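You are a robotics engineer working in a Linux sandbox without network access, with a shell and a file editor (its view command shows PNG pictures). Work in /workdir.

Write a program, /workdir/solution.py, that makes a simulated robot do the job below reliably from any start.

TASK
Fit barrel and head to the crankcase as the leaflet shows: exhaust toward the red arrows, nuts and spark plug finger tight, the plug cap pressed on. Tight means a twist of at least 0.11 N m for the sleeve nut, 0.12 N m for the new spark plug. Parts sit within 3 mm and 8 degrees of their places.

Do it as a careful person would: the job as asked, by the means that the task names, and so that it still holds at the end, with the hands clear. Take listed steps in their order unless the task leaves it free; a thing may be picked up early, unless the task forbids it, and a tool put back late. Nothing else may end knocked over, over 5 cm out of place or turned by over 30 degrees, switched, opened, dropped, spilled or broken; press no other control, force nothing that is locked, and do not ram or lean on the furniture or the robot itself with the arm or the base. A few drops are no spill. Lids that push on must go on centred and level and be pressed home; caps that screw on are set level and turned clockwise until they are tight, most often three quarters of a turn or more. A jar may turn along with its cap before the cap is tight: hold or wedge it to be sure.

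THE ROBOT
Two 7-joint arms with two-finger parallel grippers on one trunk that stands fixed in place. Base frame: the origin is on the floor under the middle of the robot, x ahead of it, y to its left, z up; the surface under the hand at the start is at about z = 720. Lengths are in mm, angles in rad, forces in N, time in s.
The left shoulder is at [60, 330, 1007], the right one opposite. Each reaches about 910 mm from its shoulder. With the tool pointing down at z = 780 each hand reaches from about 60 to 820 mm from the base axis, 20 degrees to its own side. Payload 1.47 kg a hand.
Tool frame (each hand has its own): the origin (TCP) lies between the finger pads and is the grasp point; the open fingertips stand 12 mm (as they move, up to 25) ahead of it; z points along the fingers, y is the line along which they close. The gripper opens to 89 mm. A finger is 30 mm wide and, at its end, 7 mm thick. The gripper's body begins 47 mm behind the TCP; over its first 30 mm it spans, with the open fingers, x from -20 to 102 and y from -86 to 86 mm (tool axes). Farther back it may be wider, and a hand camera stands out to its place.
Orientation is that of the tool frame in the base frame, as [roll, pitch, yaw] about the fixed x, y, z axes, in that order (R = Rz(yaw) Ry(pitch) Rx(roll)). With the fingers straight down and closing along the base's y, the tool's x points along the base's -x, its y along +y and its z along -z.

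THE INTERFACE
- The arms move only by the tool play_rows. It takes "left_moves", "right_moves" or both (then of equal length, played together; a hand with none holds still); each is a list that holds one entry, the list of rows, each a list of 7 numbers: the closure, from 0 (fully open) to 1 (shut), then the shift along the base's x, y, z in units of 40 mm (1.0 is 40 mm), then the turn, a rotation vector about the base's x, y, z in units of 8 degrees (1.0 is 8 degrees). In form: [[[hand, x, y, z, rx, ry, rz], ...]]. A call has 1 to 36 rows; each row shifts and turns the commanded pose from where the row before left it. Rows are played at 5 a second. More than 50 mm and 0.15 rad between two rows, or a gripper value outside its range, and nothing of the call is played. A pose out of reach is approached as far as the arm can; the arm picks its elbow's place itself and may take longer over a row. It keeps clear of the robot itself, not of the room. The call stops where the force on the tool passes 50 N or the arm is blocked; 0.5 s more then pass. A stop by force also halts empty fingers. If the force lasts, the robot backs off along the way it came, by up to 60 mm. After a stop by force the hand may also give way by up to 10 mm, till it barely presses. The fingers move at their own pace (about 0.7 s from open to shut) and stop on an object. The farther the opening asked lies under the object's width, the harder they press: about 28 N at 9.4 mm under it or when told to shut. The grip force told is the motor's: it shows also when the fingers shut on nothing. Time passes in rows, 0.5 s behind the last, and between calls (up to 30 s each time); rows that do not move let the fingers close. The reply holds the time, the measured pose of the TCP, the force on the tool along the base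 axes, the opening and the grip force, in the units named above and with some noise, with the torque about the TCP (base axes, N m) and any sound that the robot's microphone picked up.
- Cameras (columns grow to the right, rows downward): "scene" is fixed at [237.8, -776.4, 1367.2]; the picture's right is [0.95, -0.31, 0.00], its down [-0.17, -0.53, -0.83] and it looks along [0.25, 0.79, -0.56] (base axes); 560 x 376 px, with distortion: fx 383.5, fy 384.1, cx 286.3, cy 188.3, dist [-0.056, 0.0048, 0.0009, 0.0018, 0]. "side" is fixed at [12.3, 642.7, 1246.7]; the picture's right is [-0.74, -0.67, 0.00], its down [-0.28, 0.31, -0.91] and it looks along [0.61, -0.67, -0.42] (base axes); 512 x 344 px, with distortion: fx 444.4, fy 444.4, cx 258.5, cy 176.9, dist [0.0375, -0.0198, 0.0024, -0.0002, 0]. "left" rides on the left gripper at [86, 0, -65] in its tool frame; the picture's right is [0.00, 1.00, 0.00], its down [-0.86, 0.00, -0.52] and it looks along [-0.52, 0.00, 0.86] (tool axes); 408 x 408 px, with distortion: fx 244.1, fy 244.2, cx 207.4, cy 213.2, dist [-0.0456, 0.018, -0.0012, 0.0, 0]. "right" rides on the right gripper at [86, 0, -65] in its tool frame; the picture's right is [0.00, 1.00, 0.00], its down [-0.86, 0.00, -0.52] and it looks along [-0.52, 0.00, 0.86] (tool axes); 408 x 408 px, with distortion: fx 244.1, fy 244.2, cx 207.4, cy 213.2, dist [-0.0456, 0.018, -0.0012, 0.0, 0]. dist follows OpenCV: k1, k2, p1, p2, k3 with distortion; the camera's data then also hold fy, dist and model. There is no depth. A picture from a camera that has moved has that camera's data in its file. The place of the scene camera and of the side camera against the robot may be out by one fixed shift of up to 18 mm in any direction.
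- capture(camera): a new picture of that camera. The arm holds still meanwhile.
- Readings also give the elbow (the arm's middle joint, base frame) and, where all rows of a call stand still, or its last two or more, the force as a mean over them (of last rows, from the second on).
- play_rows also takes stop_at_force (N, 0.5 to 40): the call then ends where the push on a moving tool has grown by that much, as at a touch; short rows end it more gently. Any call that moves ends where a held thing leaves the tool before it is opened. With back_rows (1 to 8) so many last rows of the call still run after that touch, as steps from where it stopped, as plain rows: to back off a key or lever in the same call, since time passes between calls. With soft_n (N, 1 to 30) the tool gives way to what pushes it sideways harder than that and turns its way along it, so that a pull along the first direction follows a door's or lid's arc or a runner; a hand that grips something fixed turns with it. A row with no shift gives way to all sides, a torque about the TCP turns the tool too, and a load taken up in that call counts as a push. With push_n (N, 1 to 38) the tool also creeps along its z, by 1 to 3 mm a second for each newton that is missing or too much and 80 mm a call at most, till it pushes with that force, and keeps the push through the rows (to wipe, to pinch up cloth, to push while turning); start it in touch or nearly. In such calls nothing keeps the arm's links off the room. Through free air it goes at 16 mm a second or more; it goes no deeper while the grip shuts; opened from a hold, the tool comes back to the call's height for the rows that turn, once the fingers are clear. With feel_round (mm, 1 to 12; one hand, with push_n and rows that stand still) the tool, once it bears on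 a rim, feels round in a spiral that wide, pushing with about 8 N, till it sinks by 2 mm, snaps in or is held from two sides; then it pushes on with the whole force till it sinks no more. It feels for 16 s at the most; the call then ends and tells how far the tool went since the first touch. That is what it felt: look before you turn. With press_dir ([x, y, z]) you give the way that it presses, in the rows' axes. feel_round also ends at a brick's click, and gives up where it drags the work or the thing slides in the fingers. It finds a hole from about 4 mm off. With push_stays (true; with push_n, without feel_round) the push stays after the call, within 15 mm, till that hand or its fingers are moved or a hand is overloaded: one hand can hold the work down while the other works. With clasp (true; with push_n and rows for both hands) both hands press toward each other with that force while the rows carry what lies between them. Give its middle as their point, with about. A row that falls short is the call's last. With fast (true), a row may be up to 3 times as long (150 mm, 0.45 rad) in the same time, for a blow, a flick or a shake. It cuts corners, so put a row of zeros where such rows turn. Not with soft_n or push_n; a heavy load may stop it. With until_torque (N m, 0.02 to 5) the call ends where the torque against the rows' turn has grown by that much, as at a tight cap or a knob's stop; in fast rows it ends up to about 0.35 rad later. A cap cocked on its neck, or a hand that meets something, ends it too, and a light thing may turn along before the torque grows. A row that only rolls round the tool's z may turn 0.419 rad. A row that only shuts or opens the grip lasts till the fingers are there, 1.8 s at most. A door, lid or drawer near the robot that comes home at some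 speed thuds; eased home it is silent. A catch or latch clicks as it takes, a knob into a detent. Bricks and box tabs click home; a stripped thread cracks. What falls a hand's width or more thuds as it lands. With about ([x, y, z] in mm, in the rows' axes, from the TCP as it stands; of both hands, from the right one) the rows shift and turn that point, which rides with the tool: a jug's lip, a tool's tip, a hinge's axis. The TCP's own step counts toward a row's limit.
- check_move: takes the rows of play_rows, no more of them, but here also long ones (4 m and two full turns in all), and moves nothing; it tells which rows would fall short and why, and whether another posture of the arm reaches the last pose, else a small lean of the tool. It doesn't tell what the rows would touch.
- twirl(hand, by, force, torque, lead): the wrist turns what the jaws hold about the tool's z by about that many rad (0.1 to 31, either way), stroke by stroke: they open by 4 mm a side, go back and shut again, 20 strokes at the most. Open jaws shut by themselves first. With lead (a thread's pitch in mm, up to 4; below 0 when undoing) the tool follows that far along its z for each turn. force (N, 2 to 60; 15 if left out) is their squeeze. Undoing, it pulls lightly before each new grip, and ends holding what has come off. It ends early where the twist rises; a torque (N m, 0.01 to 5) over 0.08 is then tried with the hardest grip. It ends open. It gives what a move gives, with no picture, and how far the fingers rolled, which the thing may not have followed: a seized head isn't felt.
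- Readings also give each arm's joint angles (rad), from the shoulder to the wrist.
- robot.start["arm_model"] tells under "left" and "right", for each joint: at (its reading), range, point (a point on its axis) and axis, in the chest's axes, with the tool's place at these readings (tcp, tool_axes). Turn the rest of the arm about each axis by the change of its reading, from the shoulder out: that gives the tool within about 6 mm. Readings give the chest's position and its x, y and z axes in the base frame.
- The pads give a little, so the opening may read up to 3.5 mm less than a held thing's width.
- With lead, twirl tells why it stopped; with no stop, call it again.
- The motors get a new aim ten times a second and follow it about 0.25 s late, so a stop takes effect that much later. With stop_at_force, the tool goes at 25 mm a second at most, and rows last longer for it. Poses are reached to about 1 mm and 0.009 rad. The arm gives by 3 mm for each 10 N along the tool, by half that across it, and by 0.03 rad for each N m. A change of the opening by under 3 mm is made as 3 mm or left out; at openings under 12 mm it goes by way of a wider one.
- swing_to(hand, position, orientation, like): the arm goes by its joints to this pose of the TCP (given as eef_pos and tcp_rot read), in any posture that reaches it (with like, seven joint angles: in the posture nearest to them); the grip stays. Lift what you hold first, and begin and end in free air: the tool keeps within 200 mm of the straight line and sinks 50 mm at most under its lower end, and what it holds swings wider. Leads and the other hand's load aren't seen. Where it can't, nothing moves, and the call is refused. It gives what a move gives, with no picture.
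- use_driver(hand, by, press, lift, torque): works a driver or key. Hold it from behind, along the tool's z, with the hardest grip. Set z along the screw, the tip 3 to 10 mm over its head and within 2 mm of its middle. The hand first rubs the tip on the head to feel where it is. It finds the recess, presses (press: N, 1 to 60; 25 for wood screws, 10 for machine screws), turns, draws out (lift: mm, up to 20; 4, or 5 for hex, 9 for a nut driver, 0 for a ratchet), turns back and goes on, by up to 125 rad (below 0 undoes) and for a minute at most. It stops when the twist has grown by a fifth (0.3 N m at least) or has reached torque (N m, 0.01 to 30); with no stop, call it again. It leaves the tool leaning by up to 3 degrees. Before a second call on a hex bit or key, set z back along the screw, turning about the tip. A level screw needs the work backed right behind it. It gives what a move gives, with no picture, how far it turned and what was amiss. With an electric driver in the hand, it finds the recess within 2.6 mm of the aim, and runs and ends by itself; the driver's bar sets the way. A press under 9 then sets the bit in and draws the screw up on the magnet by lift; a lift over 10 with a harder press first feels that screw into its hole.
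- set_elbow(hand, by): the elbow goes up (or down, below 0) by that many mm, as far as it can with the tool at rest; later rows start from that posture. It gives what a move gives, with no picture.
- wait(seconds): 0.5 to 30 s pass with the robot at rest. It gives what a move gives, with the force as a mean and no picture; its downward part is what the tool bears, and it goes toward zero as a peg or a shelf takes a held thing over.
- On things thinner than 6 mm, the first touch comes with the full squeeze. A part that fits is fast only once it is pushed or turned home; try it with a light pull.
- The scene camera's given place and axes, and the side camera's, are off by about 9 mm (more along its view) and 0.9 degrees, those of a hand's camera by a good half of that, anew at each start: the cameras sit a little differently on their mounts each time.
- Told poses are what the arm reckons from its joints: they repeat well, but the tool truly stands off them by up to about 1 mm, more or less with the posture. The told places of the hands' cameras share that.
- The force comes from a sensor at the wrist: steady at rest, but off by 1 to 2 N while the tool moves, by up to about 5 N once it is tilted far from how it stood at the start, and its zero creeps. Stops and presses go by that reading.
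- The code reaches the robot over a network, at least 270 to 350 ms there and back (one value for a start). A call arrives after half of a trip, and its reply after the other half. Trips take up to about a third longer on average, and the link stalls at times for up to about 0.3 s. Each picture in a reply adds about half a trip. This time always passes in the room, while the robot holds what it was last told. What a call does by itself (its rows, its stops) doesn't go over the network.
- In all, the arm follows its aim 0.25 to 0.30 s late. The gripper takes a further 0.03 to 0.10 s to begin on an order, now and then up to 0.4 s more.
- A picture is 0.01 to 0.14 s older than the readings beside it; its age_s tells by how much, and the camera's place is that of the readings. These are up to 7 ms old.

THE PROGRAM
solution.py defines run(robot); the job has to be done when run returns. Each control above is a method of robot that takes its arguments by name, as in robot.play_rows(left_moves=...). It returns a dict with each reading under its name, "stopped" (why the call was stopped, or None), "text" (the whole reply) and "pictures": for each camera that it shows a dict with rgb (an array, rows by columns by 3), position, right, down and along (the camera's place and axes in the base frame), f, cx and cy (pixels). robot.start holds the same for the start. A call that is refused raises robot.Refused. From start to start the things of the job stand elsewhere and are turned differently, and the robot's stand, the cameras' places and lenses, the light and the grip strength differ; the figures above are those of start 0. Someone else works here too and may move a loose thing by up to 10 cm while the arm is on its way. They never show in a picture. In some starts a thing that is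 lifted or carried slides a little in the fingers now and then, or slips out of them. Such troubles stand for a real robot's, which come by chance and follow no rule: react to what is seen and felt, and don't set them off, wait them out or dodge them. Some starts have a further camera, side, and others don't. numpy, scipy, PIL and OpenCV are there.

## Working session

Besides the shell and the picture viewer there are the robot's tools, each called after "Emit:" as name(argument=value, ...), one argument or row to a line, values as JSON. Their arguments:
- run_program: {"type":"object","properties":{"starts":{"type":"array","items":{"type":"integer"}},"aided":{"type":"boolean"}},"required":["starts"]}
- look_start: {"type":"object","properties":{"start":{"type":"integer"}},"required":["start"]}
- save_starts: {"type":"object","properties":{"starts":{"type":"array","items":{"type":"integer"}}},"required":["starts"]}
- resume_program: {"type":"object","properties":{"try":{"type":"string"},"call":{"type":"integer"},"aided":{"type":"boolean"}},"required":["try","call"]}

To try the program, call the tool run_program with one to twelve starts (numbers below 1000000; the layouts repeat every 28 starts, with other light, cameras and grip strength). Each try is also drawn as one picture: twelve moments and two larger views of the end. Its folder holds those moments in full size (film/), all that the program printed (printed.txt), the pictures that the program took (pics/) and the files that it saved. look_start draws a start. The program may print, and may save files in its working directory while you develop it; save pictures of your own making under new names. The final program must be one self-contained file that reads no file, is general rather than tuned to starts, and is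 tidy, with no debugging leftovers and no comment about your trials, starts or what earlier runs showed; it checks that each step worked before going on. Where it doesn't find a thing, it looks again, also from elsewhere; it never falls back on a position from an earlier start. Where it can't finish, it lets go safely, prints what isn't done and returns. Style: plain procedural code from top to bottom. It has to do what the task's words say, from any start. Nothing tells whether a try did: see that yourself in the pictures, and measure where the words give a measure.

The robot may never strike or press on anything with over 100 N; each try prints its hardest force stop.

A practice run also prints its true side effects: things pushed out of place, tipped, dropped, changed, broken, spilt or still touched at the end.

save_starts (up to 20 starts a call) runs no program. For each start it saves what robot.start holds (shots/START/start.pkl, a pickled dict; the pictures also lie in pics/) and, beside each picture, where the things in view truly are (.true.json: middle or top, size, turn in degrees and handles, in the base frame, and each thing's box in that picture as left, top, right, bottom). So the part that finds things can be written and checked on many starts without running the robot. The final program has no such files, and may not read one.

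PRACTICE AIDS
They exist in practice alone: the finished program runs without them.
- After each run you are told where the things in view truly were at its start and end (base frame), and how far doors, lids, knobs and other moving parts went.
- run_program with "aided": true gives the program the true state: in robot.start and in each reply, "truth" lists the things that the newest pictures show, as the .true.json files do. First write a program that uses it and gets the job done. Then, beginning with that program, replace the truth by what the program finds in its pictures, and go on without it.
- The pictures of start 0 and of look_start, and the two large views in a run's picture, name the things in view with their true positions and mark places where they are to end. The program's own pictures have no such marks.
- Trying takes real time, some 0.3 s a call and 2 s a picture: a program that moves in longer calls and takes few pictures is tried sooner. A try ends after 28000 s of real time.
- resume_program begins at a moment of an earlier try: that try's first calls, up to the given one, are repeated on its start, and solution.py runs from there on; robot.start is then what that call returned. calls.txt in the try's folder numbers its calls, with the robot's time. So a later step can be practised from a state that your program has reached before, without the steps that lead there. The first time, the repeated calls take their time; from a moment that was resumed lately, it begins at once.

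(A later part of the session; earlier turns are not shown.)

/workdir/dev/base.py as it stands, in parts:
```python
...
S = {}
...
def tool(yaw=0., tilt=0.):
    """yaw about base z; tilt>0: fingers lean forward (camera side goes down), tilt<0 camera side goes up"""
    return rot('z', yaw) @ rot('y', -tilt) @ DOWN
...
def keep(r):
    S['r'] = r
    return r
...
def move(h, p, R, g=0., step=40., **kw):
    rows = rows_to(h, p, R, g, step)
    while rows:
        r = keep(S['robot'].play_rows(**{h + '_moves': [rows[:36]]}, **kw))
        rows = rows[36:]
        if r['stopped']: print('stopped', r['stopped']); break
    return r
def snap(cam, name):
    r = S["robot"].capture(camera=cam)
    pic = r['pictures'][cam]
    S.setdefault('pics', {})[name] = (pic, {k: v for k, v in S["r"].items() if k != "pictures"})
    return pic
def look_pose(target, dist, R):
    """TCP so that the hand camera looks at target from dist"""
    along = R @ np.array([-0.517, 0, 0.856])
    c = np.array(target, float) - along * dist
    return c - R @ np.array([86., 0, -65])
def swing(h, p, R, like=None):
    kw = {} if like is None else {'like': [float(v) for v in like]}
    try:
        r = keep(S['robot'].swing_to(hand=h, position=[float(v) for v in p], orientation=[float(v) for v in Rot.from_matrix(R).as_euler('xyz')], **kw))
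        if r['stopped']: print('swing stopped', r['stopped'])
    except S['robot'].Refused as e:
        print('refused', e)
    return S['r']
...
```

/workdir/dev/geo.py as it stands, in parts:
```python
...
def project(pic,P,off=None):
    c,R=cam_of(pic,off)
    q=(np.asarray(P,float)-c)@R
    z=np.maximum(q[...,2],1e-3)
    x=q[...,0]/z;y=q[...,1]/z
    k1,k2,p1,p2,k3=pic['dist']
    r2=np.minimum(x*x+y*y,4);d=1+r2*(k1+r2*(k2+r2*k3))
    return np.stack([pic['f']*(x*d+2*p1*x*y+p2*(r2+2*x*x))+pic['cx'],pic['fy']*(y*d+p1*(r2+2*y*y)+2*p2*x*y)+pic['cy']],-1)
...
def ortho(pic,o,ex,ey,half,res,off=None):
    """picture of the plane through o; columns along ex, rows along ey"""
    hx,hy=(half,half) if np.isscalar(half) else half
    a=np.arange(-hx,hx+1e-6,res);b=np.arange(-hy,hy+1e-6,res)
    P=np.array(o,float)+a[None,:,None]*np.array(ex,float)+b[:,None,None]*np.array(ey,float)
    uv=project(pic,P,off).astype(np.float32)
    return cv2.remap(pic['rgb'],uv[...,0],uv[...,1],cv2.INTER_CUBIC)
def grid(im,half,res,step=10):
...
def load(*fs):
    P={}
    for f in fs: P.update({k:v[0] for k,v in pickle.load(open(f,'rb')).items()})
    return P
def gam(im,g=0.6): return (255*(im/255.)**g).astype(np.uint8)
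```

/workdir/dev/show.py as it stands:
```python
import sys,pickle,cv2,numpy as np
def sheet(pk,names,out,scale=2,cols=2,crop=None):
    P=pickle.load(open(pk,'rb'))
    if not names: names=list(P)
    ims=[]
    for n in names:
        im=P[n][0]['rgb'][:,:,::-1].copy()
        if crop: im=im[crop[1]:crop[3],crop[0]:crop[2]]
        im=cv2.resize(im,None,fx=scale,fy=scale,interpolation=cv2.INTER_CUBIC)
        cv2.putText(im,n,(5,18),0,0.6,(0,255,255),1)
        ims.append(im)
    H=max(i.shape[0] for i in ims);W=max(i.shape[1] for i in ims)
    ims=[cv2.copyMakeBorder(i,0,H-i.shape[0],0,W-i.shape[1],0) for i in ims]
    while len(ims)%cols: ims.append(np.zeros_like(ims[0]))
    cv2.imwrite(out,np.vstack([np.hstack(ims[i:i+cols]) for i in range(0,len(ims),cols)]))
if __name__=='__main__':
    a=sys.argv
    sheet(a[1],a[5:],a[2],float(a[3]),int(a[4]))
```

View /tmp/a.png

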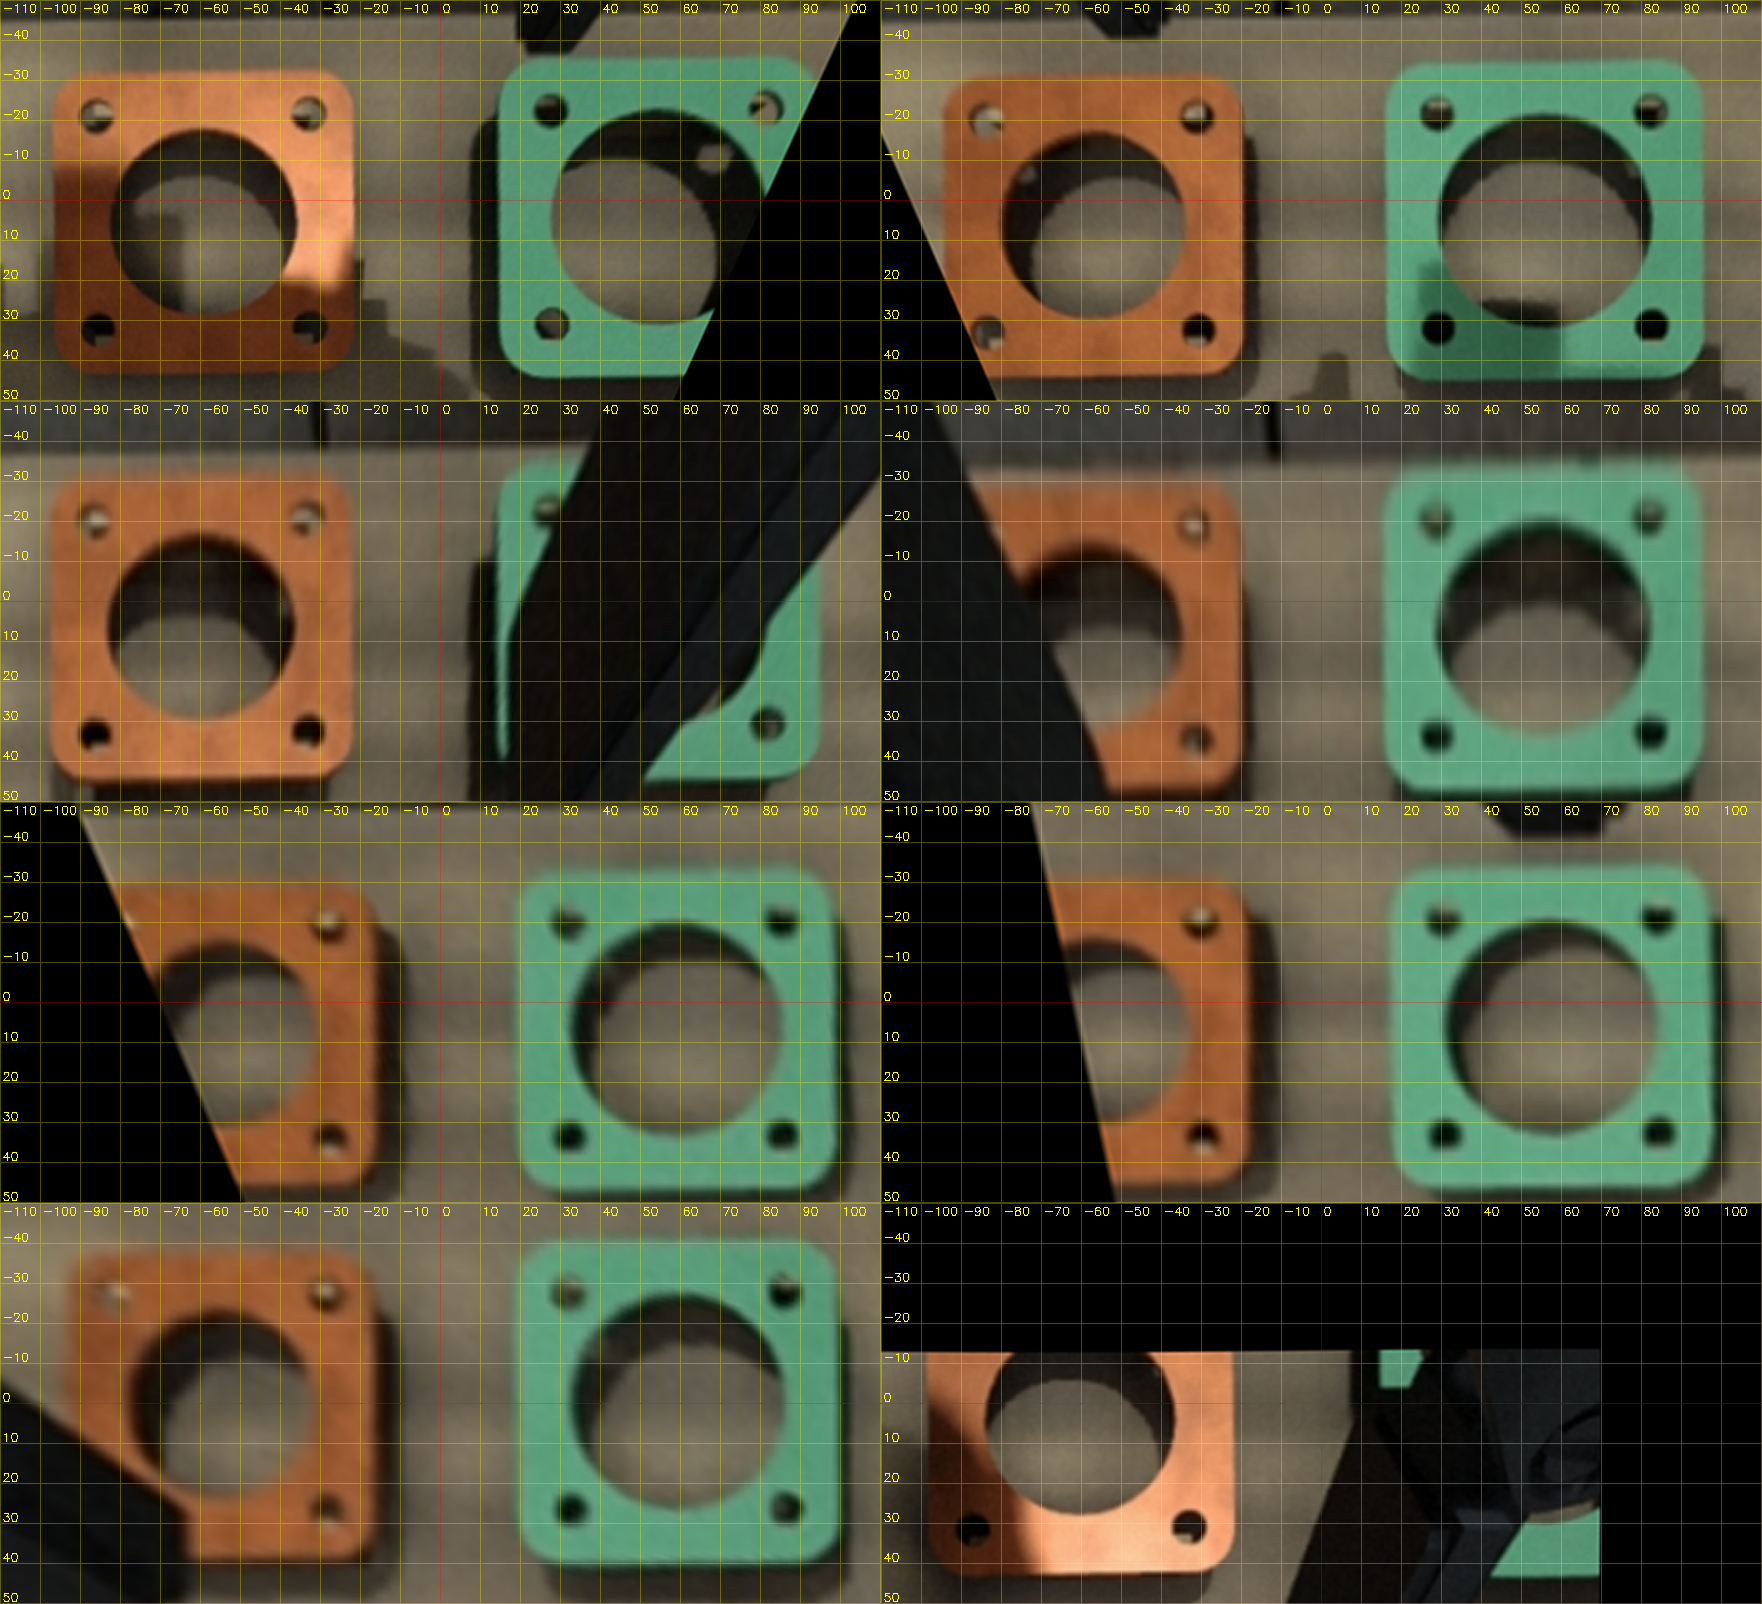

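```bash
cd /workdir; cat dev/base.py > solution.py; cat >> solution.py <<'EOF'

def run(robot):
    S['robot'] = robot; S['r'] = robot.start
    t0=time.time()
    def view(h,name,target,dist,R,sw=False):
        p=look_pose(target,dist,R)
        r=swing(h,p,R) if sw else move(h,p,R)
        print(name,'want',p.round(1),'got',r[h+'_eef_pos'],r[h+'_tcp_rot'],r[h+'_joint angles'],r['clock'],round(time.time()-t0,1))
        snap(h,name)
    h='left'
    G=[613,217,745]
    move(h,[500,250,1000],tool(90,0))
    view(h,'g90',G,210,tool(90,0))
    view(h,'g90t',G,190,tool(100,-25))
    view(h,'g180',G,210,tool(180,0))
    view(h,'g180t',G,190,tool(180,-31))
    view(h,'g180u',G,190,tool(180,-55))
    view(h,'g270t',G,210,tool(250,-25))
    view(h,'g270',G,210,tool(270,0))
    view(h,'g180b',G,300,tool(180,-20))
    move(h,[520,200,1020],tool(180,-20))
    view(h,'cc_a',[543,-25,938],170,tool(180,-20))
    view(h,'cc_b',[543,-25,938],170,tool(150,-45))
    view(h,'cc_c',[543,-25,930],200,tool(130,-85))
    view(h,'cc_d',[543,-25,900],220,tool(150,-110))
    move(h,[420,100,1020],tool(150,-30))
    move(h,[520,200,1020],tool(180,-20))
    def step(d,n=1,w=(0,0,0)):
        r=keep(robot.play_rows(left_moves=[[[0,d[0]/40,d[1]/40,d[2]/40,*(np.array(w)/8)]]*n]))
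        print('step',d,n,w,r['left_eef_pos'],r['left_tcp_rot'],r['left_contact_force'],r['left_wrist_torque'],r['clock'])
    for i in range(4): step((0,0,0))
    for i in range(6): step((0.3,0,0))
    for i in range(6): step((-0.3,0,0))
    for i in range(3): step((0,1,0))
    for i in range(3): step((0,0,-10))
    for i in range(2): step((0,0,0),4)
    for i in range(3): step((0,0,10),2)
    for i in range(4): step((0,0,0),1,(0,0,0.2))
    for i in range(4): step((0,0,0),1,(0,0,-0.2))
    for i in range(3):
        r=robot.wait(seconds=0.5);print('wait',r['left_eef_pos'],r['left_tcp_rot'],r['left_contact_force'],r['left_wrist_torque'],r['clock'])
    for i in range(3):
        p=snap(h,'rep%d'%i);print(p['position'],p['along'])
    r=robot.check_move(left_moves=[[[0,10,0,0,0,0,0]]]);print(r)
    r=robot.check_move(left_moves=[[[0,1,0,0,0,0,0]]]);print(r)
    r=robot.check_move(left_moves=[[[0,0,0,0,0,0,30]]]);print(r)
    pickle.dump(S['pics'],open('pics.pkl','wb'))
EOF
```

```text
(no output)
```

Emit:
run_program(
  starts=[0],
)

```text
start 0: the program ran to its end; ended at 89 s after 72 calls; force stops 0; side effects: none; picture: runs/006_start0/film.png
truly, at the start (base frame, mm): base gasket middle [613.0, 160.0, 745.0], turned -90.0 degrees; cylinder barrel middle [404.0, 154.0, 773.0], turned -66.0 degrees; head gasket middle [613.0, 275.0, 745.0], turned -90.0 degrees; finned head middle [493.0, 290.0, 751.0], turned -90.0 degrees; washer middle [613.0, -185.0, 743.0], turned -90.0 degrees; washer middle [613.0, -235.0, 743.0], turned -90.0 degrees; washer middle [613.0, -285.0, 743.0], turned -90.0 degrees; washer middle [613.0, -335.0, 743.0], turned -90.0 degrees; sleeve nut middle [389.0, -192.0, 739.0], turned -153.0 degrees; sleeve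 nut middle [516.0, -165.0, 739.0], turned -55.0 degrees; sleeve nut middle [528.0, -404.0, 739.0], turned 65.0 degrees; sleeve nut middle [641.0, -124.0, 739.0], turned -85.0 degrees; new spark plug middle [646.0, 70.0, 742.0], turned 164.0 degrees; plug cap middle [419.0, 38.0, 742.0], turned -164.0 degrees; crankcase middle [543.0, -25.0, 835.0], turned -90.0 degrees
truly, at the end (base frame, mm): base gasket middle [613.0, 160.0, 745.0], turned -90.0 degrees; cylinder barrel middle [404.0, 154.0, 773.0], turned -66.0 degrees; head gasket middle [613.0, 275.0, 745.0], turned -90.0 degrees; finned head middle [493.0, 290.0, 751.0], turned -90.0 degrees; washer middle [613.0, -185.0, 743.0], turned -90.0 degrees; washer middle [613.0, -235.0, 743.0], turned -90.0 degrees; washer middle [613.0, -285.0, 743.0], turned -90.0 degrees; washer middle [613.0, -335.0, 743.0], turned -90.0 degrees; sleeve nut middle [389.0, -192.0, 739.0], turned -153.0 degrees; sleeve nut middle [516.0, -165.0, 739.0], turned -56.0 degrees; sleeve nut middle [528.0, -404.0, 739.0], turned 65.0 degrees; sleeve nut middle [641.0, -124.0, 739.0], turned -85.0 degrees; new spark plug middle [646.0, 70.0, 742.0], turned 164.0 degrees; plug cap middle [418.0, 40.0, 742.0], turned 107.0 degrees; crankcase middle [543.0, -25.0, 835.0], turned -90.0 degrees; engine board middle [513.0, -25.0, 734.0], turned -90.0 degrees
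.138, -1.475, -0.52] [-0.2, -0.1, -0.2] [-0.02, -0.03, 0.01] 68.0
step (0, 0, 0) 4 (0, 0, 0) [433.5, 62.9, 897.5] [3.138, -1.475, -0.52] [-0.2, 0.1, -0.3] [-0.04, -0.05, -0.01] 69.6
step (0, 0, 10) 2 (0, 0, 0) [433.8, 63.8, 917.4] [3.11, -1.468, -0.494] [-0.4, -0.4, -0.3] [-0.03, -0.06, 0.06] 71.0
step (0, 0, 10) 2 (0, 0, 0) [435.0, 64.0, 937.1] [3.114, -1.469, -0.499] [-0.6, -0.2, -0.7] [-0.05, -0.11, 0.04] 72.4
step (0, 0, 10) 2 (0, 0, 0) [435.0, 64.0, 939.3] [3.115, -1.47, -0.499] [-0.5, -0.1, -0.8] [-0.07, -0.12, 0.03] 73.4
step (0, 0, 0) 1 (0, 0, 0.2) [435.0, 64.0, 939.3] [3.117, -1.47, -0.499] [-0.7, -0.2, -0.7] [-0.06, -0.12, 0.05] 74.4
step (0, 0, 0) 1 (0, 0, 0.2) [435.0, 64.0, 939.2] [3.135, -1.477, -0.517] [-0.7, -0.3, -0.4] [-0.03, -0.07, 0.06] 76.3
step (0, 0, 0) 1 (0, 0, 0.2) [435.0, 64.0, 939.2] [3.133, -1.477, -0.517] [-0.7, -0.3, -0.6] [-0.04, -0.11, 0.07] 77.5
step (0, 0, 0) 1 (0, 0, 0.2) [436.2, 63.3, 938.9] [3.135, -1.477, -0.517] [-0.5, -0.4, -0.7] [-0.06, -0.12, 0.07] 78.6
step (0, 0, 0) 1 (0, 0, -0.2) [436.1, 63.3, 938.9] [3.133, -1.477, -0.517] [-0.7, -0.3, -0.4] [-0.03, -0.08, 0.07] 79.8
step (0, 0, 0) 1 (0, 0, -0.2) [435.1, 63.9, 939.1] [3.133, -1.477, -0.517] [-0.2, -0.2, -0.4] [-0.04, -0.08, 0.01] 80.8
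step (0, 0, 0) 1 (0, 0, -0.2) [435.2, 63.9, 939.1] [3.133, -1.477, -0.517] [-0.4, -0.2, -0.5] [-0.04, -0.08, 0.04] 81.9
step (0, 0, 0) 1 (0, 0, -0.2) [434.5, 63.0, 938.9] [3.133, -1.476, -0.525] [-0.4, -0.3, -0.3] [-0.02, -0.06, 0.05] 82.9
wait [434.6, 63.0, 939.1] [3.133, -1.476, -0.525] [-0.7, -0.3, -0.6] [-0.05, -0.1, 0.06] 84.2
wait [434.6, 63.1, 939.1] [3.133, -1.476, -0.525] [-0.4, -0.3, -0.2] [-0.02, -0.05, 0.05] 85.5
wait [434.6, 63.1, 939.1] [3.133, -1.476, -0.525] [-0.6, -0.3, -0.4] [-0.04, -0.08, 0.05] 86.9
[ 386.1   92.7 1030.9] [ 0.6919 -0.4104 -0.5939]
[ 386.1   92.7 1030.9] [ 0.6919 -0.4104 -0.5939]
[ 386.1   92.7 1030.9] [ 0.6919 -0.4104 -0.5939]
{'stopped': None, 'text': 'every row is in reach', 'every row is in reach': '', 'pictures': {}}
{'stopped': None, 'text': 'every row is in reach', 'every row is in reach': '', 'pictures': {}}
{'stopped': None, 'text': 'left hand would fall short: row 1 (row 1: joint 2, 6 at its end (1 is at the shoulder); short by 1.0 mm and 4.171 rad; another posture of the arm reaches the last pose)', 'left hand would fall short': 'row 1 (row 1: joint 2, 6 at its end (1 is at the shoulder); short by 1.0 mm and 4.171 rad; another posture of the arm reaches the last pose)', 'pictures': {}}
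```

```bash
cd /workdir; head -42 runs/006_start0/printed.txt | cut -c1-220; python3 dev/show.py runs/006_start0/pics.pkl /tmp/a.png 1.2 4 g90 g90t g180 g180t g180u g270t g270 g180b cc_a cc_b cc_c cc_d
```

```text
g90 want [613.  194.4 859.8] got [613.4, 193.2, 859.4] [-3.138, -0.001, -1.578] [0.543, 0.464, -0.346, 1.772, 0.192, 0.934, -1.461] 5.3 2.4
g90t want [607.8 246.7 838.7] got [608.1, 247.1, 839.1] [-3.14, -0.438, -1.391] [0.213, 0.408, -0.215, 1.944, 0.719, 0.841, -1.874] 7.5 4.0
g180 want [635.6 217.  859.8] got [635.1, 217.9, 860.3] [3.14, -0.004, 0.0] [0.677, 0.569, -0.586, 1.682, 0.363, 0.998, -0.038] 11.0 6.0
g180t want [573.2 217.  835. ] got [573.3, 216.3, 835.5] [3.136, -0.534, 0.002] [0.949, 0.281, -0.644, 2.449, 0.312, -0.04, 0.052] 13.1 7.5
g180u want [540. 217. 811.] got [540.3, 217.3, 812.4] [-3.14, -0.953, -0.004] [0.801, 0.538, -0.386, 2.67, 0.321, -0.909, 0.237] 15.2 9.3
g270t want [603.4 190.6 858.5] got [602.3, 190.7, 856.2] [-3.14, -0.442, 1.223] [0.436, 1.101, 0.047, 0.754, 2.649, -1.37, -1.337] 18.6 14.3
g270 want [613.  239.6 859.8] got [614.0, 239.3, 860.3] [-3.14, -0.002, 1.569] [0.045, 1.147, 0.471, 0.625, 2.71, -1.433, -1.255] 21.3 16.2
g180b want [612.3 217.  948.9] got [612.0, 217.2, 949.4] [3.14, -0.349, 0.002] [-0.192, 0.665, 0.777, 1.325, 2.463, -1.049, -2.475] 25.1 18.7
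cc_a want [ 517.2  -25.  1014.3] got [518.2, -24.4, 1014.7] [3.141, -0.347, 0.003] [0.522, 0.895, 0.792, 0.726, 2.251, -1.492, -2.122] 29.2 21.4
cc_b want [494.8   2.8 996.3] got [493.8, 1.1, 996.5] [-3.14, -0.788, -0.529] [0.881, 0.101, -0.091, 1.923, 2.651, -0.393, -2.487] 32.5 23.4
cc_c want [476.   54.9 956.6] got [475.7, 55.2, 954.1] [3.134, -1.485, -0.867] [-0.915, 1.26, 1.306, 2.773, -0.291, -0.983, -1.164] 37.5 26.2
cc_d want [434.4  37.7 883.9] got [435.0, 38.6, 885.5] [0.003, -1.225, 2.621] [-0.429, 1.895, 0.963, 2.407, -1.007, -1.648, -1.463] 40.4 28.1
step (0, 0, 0) 1 (0, 0, 0) [434.2, 60.2, 927.6] [3.138, -1.475, -0.522] [-0.2, -0.2, -0.4] [-0.04, -0.07, 0.02] 44.6
step (0, 0, 0) 1 (0, 0, 0) [434.2, 60.1, 927.6] [3.138, -1.475, -0.522] [-0.1, -0.2, -0.6] [-0.04, -0.1, 0.02] 45.7
step (0, 0, 0) 1 (0, 0, 0) [434.2, 60.1, 927.6] [3.138, -1.475, -0.522] [-0.3, -0.4, -0.5] [-0.04, -0.08, 0.05] 46.7
step (0, 0, 0) 1 (0, 0, 0) [434.2, 60.1, 927.6] [3.138, -1.475, -0.522] [-0.3, -0.6, -0.5] [-0.03, -0.09, 0.08] 47.7
step (0.3, 0, 0) 1 (0, 0, 0) [434.2, 60.1, 927.6] [3.138, -1.475, -0.522] [-0.3, -0.3, -0.3] [-0.02, -0.06, 0.04] 48.8
step (0.3, 0, 0) 1 (0, 0, 0) [434.2, 60.1, 927.6] [3.138, -1.475, -0.522] [-0.4, -0.4, -0.4] [-0.04, -0.07, 0.07] 49.8
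step (0.3, 0, 0) 1 (0, 0, 0) [434.2, 60.1, 927.6] [3.138, -1.475, -0.522] [-0.3, -0.3, -0.2] [-0.01, -0.05, 0.03] 50.9
step (0.3, 0, 0) 1 (0, 0, 0) [435.1, 60.1, 927.6] [3.138, -1.475, -0.52] [-0.3, -0.3, -0.5] [-0.03, -0.1, 0.04] 51.9
step (0.3, 0, 0) 1 (0, 0, 0) [435.0, 60.0, 927.6] [3.138, -1.475, -0.522] [-0.2, -0.4, -0.4] [-0.03, -0.07, 0.05] 52.9
step (0.3, 0, 0) 1 (0, 0, 0) [435.0, 60.0, 927.7] [-3.14, -1.475, -0.527] [-0.2, -0.3, -0.2] [-0.02, -0.05, 0.03] 53.9
step (-0.3, 0, 0) 1 (0, 0, 0) [435.0, 60.0, 927.6] [3.138, -1.475, -0.522] [-0.3, -0.3, -0.4] [-0.03, -0.07, 0.03] 55.0
step (-0.3, 0, 0) 1 (0, 0, 0) [435.0, 60.0, 927.7] [3.14, -1.475, -0.522] [-0.3, -0.3, -0.3] [-0.02, -0.07, 0.03] 56.0
step (-0.3, 0, 0) 1 (0, 0, 0) [435.0, 60.0, 927.7] [3.138, -1.475, -0.522] [-0.4, -0.2, -0.2] [-0.02, -0.05, 0.02] 57.0
step (-0.3, 0, 0) 1 (0, 0, 0) [434.2, 60.3, 927.7] [3.138, -1.477, -0.522] [-0.5, -0.5, -0.3] [-0.02, -0.07, 0.07] 58.0
step (-0.3, 0, 0) 1 (0, 0, 0) [434.2, 60.2, 927.6] [3.133, -1.475, -0.515] [-0.1, -0.3, -0.5] [-0.04, -0.08, 0.02] 59.1
step (-0.3, 0, 0) 1 (0, 0, 0) [434.2, 60.2, 927.7] [3.14, -1.475, -0.522] [-0.2, -0.2, -0.3] [-0.03, -0.07, 0.02] 60.1
step (0, 1, 0) 1 (0, 0, 0) [433.3, 61.5, 927.7] [3.137, -1.476, -0.52] [-0.4, -0.1, -0.3] [-0.02, -0.05, 0.02] 61.1
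step (0, 1, 0) 1 (0, 0, 0) [433.6, 62.3, 927.8] [3.138, -1.475, -0.522] [-0.4, -0.1, -0.3] [-0.03, -0.06, 0.03] 62.1
step (0, 1, 0) 1 (0, 0, 0) [433.9, 63.2, 927.7] [3.138, -1.475, -0.52] [-0.4, 0.0, -0.4] [-0.03, -0.07, 0.01] 63.2
step (0, 0, -10) 1 (0, 0, 0) [433.9, 63.3, 917.4] [3.133, -1.477, -0.517] [-0.3, -0.3, -0.1] [-0.01, -0.04, 0.05] 64.2
step (0, 0, -10) 1 (0, 0, 0) [433.8, 63.1, 907.5] [3.136, -1.475, -0.52] [-0.6, -0.1, -0.3] [-0.03, -0.07, 0.05] 65.3
step (0, 0, -10) 1 (0, 0, 0) [433.4, 62.8, 897.5] [3.135, -1.476, -0.52] [-0.1, 0.1, -0.1] [-0.02, -0.03, -0.01] 66.3
step (0, 0, 0) 4 (0, 0, 0) [433.5, 62.9, 897.5] [3.138, -1.475, -0.52] [-0.2, -0.1, -0.2] [-0.02, -0.03, 0.01] 68.0
step (0, 0, 0) 4 (0, 0, 0) [433.5, 62.9, 897.5] [3.138, -1.475, -0.52] [-0.2, 0.1, -0.3] [-0.04, -0.05, -0.01] 69.6
step (0, 0, 10) 2 (0, 0, 0) [433.8, 63.8, 917.4] [3.11, -1.468, -0.494] [-0.4, -0.4, -0.3] [-0.03, -0.06, 0.06] 71.0
step (0, 0, 10) 2 (0, 0, 0) [435.0, 64.0, 937.1] [3.114, -1.469, -0.499] [-0.6, -0.2, -0.7] [-0.05, -0.11, 0.04] 72.4
step (0, 0, 10) 2 (0, 0, 0) [435.0, 64.0, 939.3] [3.115, -1.47, -0.499] [-0.5, -0.1, -0.8] [-0.07, -0.12, 0.03] 73.4
step (0, 0, 0) 1 (0, 0, 0.2) [435.0, 64.0, 939.3] [3.117, -1.47, -0.499] [-0.7, -0.2, -0.7] [-0.06, -0.12, 0.05] 74.4
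step (0, 0, 0) 1 (0, 0, 0.2) [435.0, 64.0, 939.2] [3.135, -1.477, -0.517] [-0.7, -0.3, -0.4] [-0.03, -0.07, 0.06] 76.3
step (0, 0, 0) 1 (0, 0, 0.2) [435.0, 64.0, 939.2] [3.133, -1.477, -0.517] [-0.7, -0.3, -0.6] [-0.04, -0.11, 0.07] 77.5
```

View /tmp/a.png

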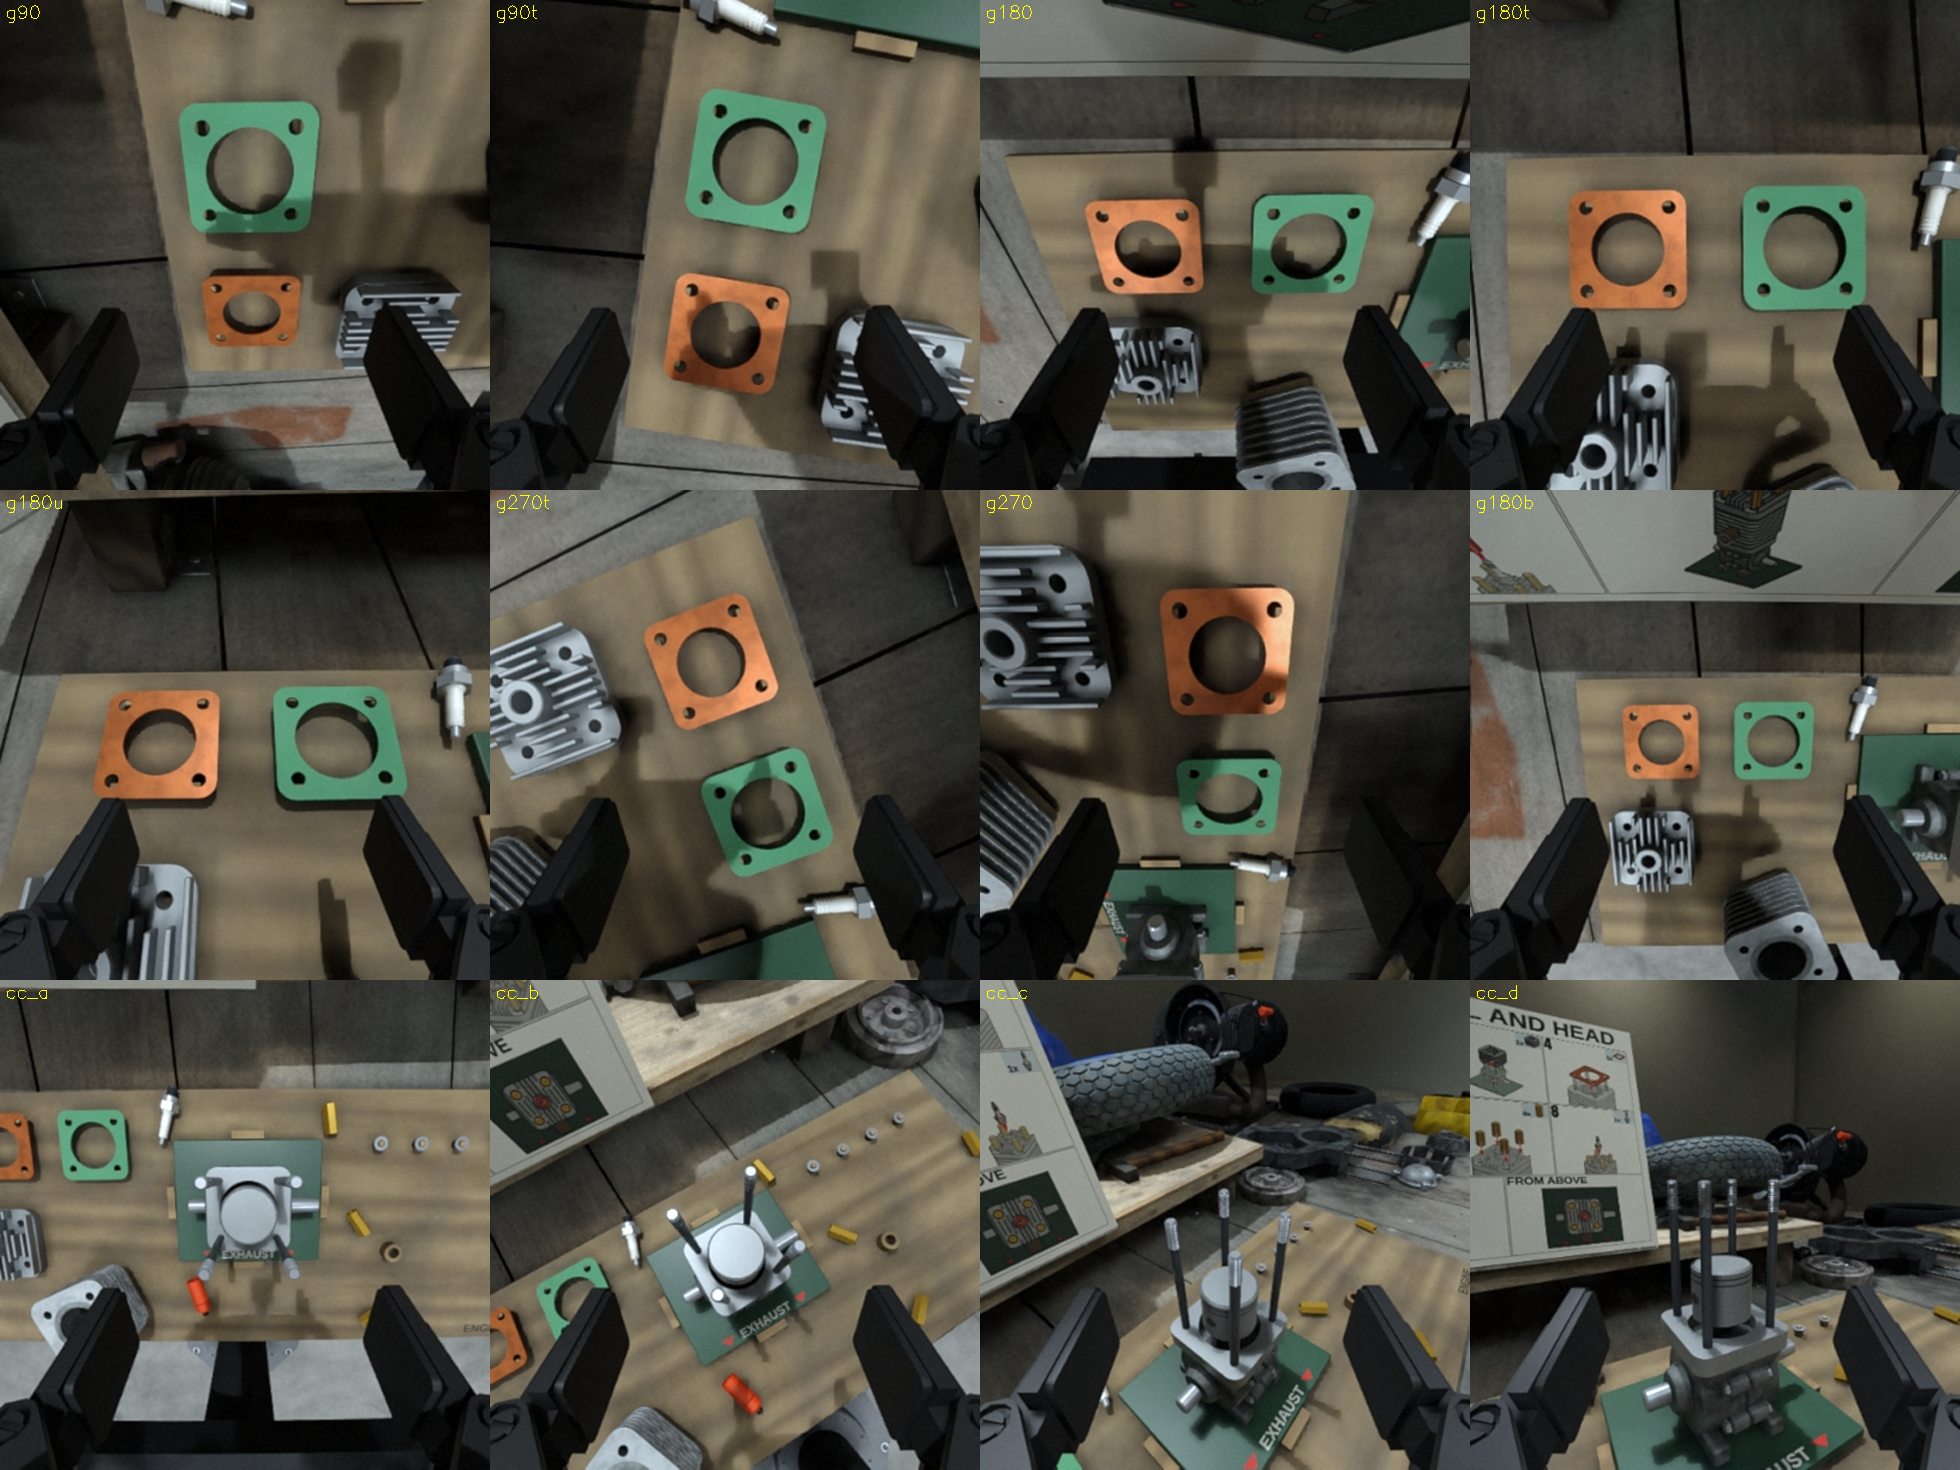

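```bash
cd /workdir; cat >> dev/geo.py <<'EOF'

def circle(r,z=0.,c=(0,0),n=24,out=1):
    a=(np.arange(n)+.5)*2*np.pi/n
    N=np.c_[np.cos(a),np.sin(a),0*a]
    return np.c_[N*r+[c[0],c[1],z],N*out]
def rsquare(hx,hy,r,z=0.,n=10,nc=3):
    o=[]
    for k,(a,b) in enumerate([(hx,hy),(hy,hx)]*2):
        Rk=Rot.from_euler('z',90*k,degrees=True).as_matrix()
        t=np.linspace(-1,1,n+2)[1:-1]*(b-r)
        P=np.c_[a+0*t,t,z+0*t];N=np.tile([1.,0,0],(n,1))
        if nc:
            an=(np.arange(nc)+.5)*np.pi/2/nc;Nc=np.c_[np.cos(an),np.sin(an),0*an]
            P=np.r_[P,Nc*r+[a-r,b-r,z]];N=np.r_[N,Nc]
        o.append(np.c_[P@Rk.T,N@Rk.T])
    return np.vstack(o)
CORN=[(27,27),(-27,27),(-27,-27),(27,-27)]
def xf(x,M):
    R=Rot.from_rotvec(x[3:6]).as_matrix()
    return M[:,:3]@R.T+x[:3],M[:,3:6]@R.T
def find_edges(F,pic,P,N,off,span,T=None):
    uv=project(pic,P,off)
    if T is None: T=np.cross(N,[0,0,1.])
    t=project(pic,P+0.2*T,off)-uv;n=np.c_[t[:,1],-t[:,0]];n/=np.linalg.norm(n,axis=1)[:,None]+1e-9
    n*=np.sign(((project(pic,P+0.2*N,off)-uv)*n).sum(1))[:,None]
    s=np.arange(-span-1,span+1.01,0.25)
    q=uv[:,None]+s[None,:,None]*n[:,None]
    tt=np.c_[-n[:,1],n[:,0]][:,None]
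    v=sum(map_coordinates(F,[(q+k*tt)[...,1],(q+k*tt)[...,0]],order=1,mode='nearest') for k in(-.7,0,.7))/3
    g=v[:,:-6]-v[:,6:];sc=s[3:-3]
    k=g[:,1:-1].argmax(1)+1;i=np.arange(len(k))
    pk=g[i,k]
    w=np.maximum(g-0.5*pk[:,None],0)*(np.abs(np.arange(g.shape[1])[None]-k[:,None])<=6)
    d=(w*sc).sum(1)/(w.sum(1)+1e-9)
    ok=(uv>2).all(1)&(uv[:,0]<F.shape[1]-3)&(uv[:,1]<F.shape[0]-3)&(k>1)&(k<g.shape[1]-2)
    return uv+d[:,None]*n,n,np.where(ok,pk,0)
EOF
cat > dev/m2.py <<'EOF'
from geo import *
P=load('../runs/004_start0/pics.pkl','../runs/005_start0/pics.pkl','../runs/006_start0/pics.pkl')
names=['g90','g90t','g180','g180t','g180u','g270t','g270','g180b','hg','bg','head_top','bar_top2','cc','cc2','self_0.1','cc_a']
def model(d): return np.vstack([rsquare(d[0],d[0],d[1]),circle(d[2],n=32,out=-1)]+[circle(d[3],c=np.array(c)*d[4]/27,n=10,out=-1) for c in CORN])
def feat(pic,k):
    f=pic['rgb'].astype(np.float32)
    return f[...,1]-f[...,0] if k==0 else f[...,0]-f[...,1]
x=np.r_[np.zeros(6),613,160,745,0,613,275,745,0,40,12,27,4.4,27,38,12,23,4.4,27]
x[1]=-4;x[0]=2
def objs(x):
    return [xf(np.r_[x[6+4*k:9+4*k],0,0,x[9+4*k]],model(x[14+5*k:19+5*k])) for k in(0,1)]
for span in(10,8,6,4,3,2,2,2):
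    E=[]
    for n in names:
        for k,(Pw,Nw) in enumerate(objs(x)):
            e,nn,g=find_edges(feat(P[n],k),P[n],Pw,Nw,x[:6],span)
            E.append((n,k,e,nn,g>0.45*np.percentile(g,70)+1e-6))
    def res(y,split=False):
        O=objs(y)
        r=[(((project(P[n],O[k][0],y[:6])-e)*nn).sum(1))[ok] for n,k,e,nn,ok in E]
        return r if split else np.concatenate(r+[(y[14:]-x[14:])*(100 if span>3 else 0.01)])
    x=least_squares(res,x,loss='cauchy',f_scale=span/6,x_scale='jac').x
    print(span,np.median(np.abs(res(x))),x.round(3) if span<3 else '')
np.set_printoptions(suppress=True,linewidth=200)
print('off',x[:3],np.degrees(x[3:6]));print(x[6:].round(3))
np.save('off0_left.npy',x[:6])
for (n,k,e,nn,ok) in E:
    if ok.sum()<50: continue
    M=model(x[14+5*k:19+5*k]);x0=np.r_[x[6+4*k:9+4*k],x[9+4*k]]
    f=lambda y:(((project(P[n],xf(np.r_[y[:3],0,0,y[3]],M)[0],x[:6])-e)*nn).sum(1))[ok]
    s=least_squares(f,x0,loss='cauchy',f_scale=.3)
    print(n,k,ok.sum(),(s.x-x0)[:3].round(2),np.degrees(s.x[3]).round(2),np.median(np.abs(s.fun)).round(3))
EOF
cd dev; time python3 m2.py
```

```text
10 0.47412756025767494 
8 0.17172607943702659 
6 0.16931768452043316 
4 0.1687708717090552 
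3 0.1615198896161149 
2 0.16041388096469233 [-5.85000e-01  4.56700e+00  4.90000e-02 -0.00000e+00  3.00000e-03
  8.00000e-03  6.13027e+02  1.61100e+02  7.45011e+02  2.00000e-03
  6.12842e+02  2.76176e+02  7.44911e+02  2.00000e-03  4.03140e+01
  1.18600e+01  2.69870e+01  3.99000e+00  2.71510e+01  3.83150e+01
  1.09230e+01  2.35430e+01  3.99000e+00  2.70680e+01]
2 0.1606014049596261 [-5.85000e-01  4.56700e+00  5.00000e-02 -0.00000e+00  3.00000e-03
  8.00000e-03  6.13026e+02  1.61100e+02  7.45011e+02  2.00000e-03
  6.12843e+02  2.76176e+02  7.44911e+02  2.00000e-03  4.03140e+01
  1.18610e+01  2.69880e+01  3.99000e+00  2.71510e+01  3.83150e+01
  1.09160e+01  2.35430e+01  3.99000e+00  2.70680e+01]
2 0.16055671467440139 [-5.85000e-01  4.56700e+00  5.00000e-02 -0.00000e+00  3.00000e-03
  8.00000e-03  6.13026e+02  1.61100e+02  7.45011e+02  2.00000e-03
  6.12843e+02  2.76176e+02  7.44911e+02  2.00000e-03  4.03140e+01
  1.18610e+01  2.69880e+01  3.99000e+00  2.71510e+01  3.83160e+01
  1.09170e+01  2.35430e+01  3.98900e+00  2.70680e+01]
off [-0.58479959  4.5666424   0.04982011] [-0.02245977  0.18610896  0.43328085]
[613.026 161.1   745.011   0.002 612.843 276.176 744.911   0.002  40.314  11.861  26.988   3.99   27.151  38.316  10.917  23.543   3.989  27.068]
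g90 0 124 [-0.1  -0.01 -0.24] 0.04 0.145
g90 1 124 [-0.04  0.04 -0.34] 0.17 0.116
g90t 0 124 [ 0.01 -0.04 -0.16] 0.15 0.11
g90t 1 124 [0.02 0.02 0.01] 0.09 0.097
g180 0 124 [0.14 0.08 0.02] 0.12 0.097
g180 1 124 [ 0.04  0.04 -0.07] 0.09 0.12
g180t 0 124 [0.02 0.11 0.13] 0.13 0.088
g180t 1 124 [ 0.04  0.08 -0.19] 0.12 0.102
g180u 0 123 [-0.2   0.07  0.43] 0.16 0.123
g180u 1 124 [-0.05  0.06 -0.07] 0.06 0.11
g270t 0 124 [-0.15  0.13 -0.11] 0.05 0.095
g270t 1 124 [-0.15  0.18 -0.22] 0.09 0.075
g270 0 124 [-0.09  0.03  0.32] -0.03 0.116
g270 1 118 [ 0.04 -0.05  0.21] 0.2 0.158
g180b 0 124 [-0.12 -0.11 -0.43] 0.02 0.089
g180b 1 124 [-0.05 -0.12 -0.46] 0.01 0.099
hg 0 89 [-0.05  0.18  0.15] -0.02 0.109
hg 1 124 [-0.1   0.04  0.11] 0.17 0.186
bg 0 124 [ 0.27  0.2  -0.2 ] 0.1 0.116
bg 1 116 [-0.06 -0.    0.22] 0.11 0.108
head_top 0 56 [-0.44  0.68  0.94] -0.21 0.182
head_top 1 124 [0.3  0.01 0.13] 0.08 0.21
bar_top2 0 124 [ 0.86 -0.01 -0.15] 0.24 0.153
bar_top2 1 74 [-4.22 -1.33  3.19] 0.28 0.179
cc 0 124 [-0.52 -0.43  0.13] 0.09 0.142
cc 1 70 [-0.47 -0.13 -0.16] 0.4 0.151
cc2 0 124 [ 0.07 -0.33  0.11] 0.08 0.142
cc2 1 63 [ 0.   -0.28  0.08] 0.52 0.144
self_0.1 0 124 [ 0.11 -0.15 -0.13] 0.14 0.143
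self_0.1 1 105 [ 0.47  0.09 -0.64] 0.07 0.2
cc_a 0 124 [-0.05 -0.07 -0.5 ] 0.12 0.122
cc_a 1 58 [ 0.04 -0.29 -0.15] 0.38 0.114
real	0m3.907s
user	0m6.581s
sys	0m0.120s
```

```bash
cd /workdir; cat > dev/m3.py <<'EOF'
from geo import *
P=load('../runs/004_start0/pics.pkl','../runs/005_start0/pics.pkl','../runs/006_start0/pics.pkl')
off=np.load('off0_left.npy')
def V(n,o,ex,ey,half,res,g=0.7): return grid(gam(ortho(P[n],o,ex,ey,half,res,off),g),half,res)
d=np.array([1,1,0])/2**.5
a=V('cc_d',[543,-24,850],d*[-1,-1,0],[0,0,-1],(60,100),0.16)
b=V('cc_d',[516,-24,850],[0,-1,0],[0,0,-1],(60,100),0.16)
c=V('cc_d',[543,3,850],[-1,0,0],[0,0,-1],(60,100),0.16)
cv2.imwrite('/tmp/a.png',np.hstack([a,b,c]))
ex,ey=[0,-1,0],[-1,0,0]
ims=[V('cc_a',[543,-24,740],ex,ey,100,0.3125),V('cc_a',[543,-24,818],ex,ey,50,0.15625),V('cc_a',[543,-24,938],ex,ey,50,0.15625),
V('bar_top',[393,160,815],[np.sin(np.radians(24)),-np.cos(np.radians(24)),0],[-np.cos(np.radians(24)),-np.sin(np.radians(24)),0],64,0.2),V('head_top2',[493,291,744],ex,ey,50,0.15625),V('head_top2',[493,291,760],ex,ey,50,0.15625)]
cv2.imwrite('/tmp/b.png',np.vstack([np.hstack(ims[:3]),np.hstack(ims[3:])]))
EOF
cd dev; time python3 m3.py
```

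```text
real	0m1.087s
user	0m1.032s
sys	0m0.283s
```

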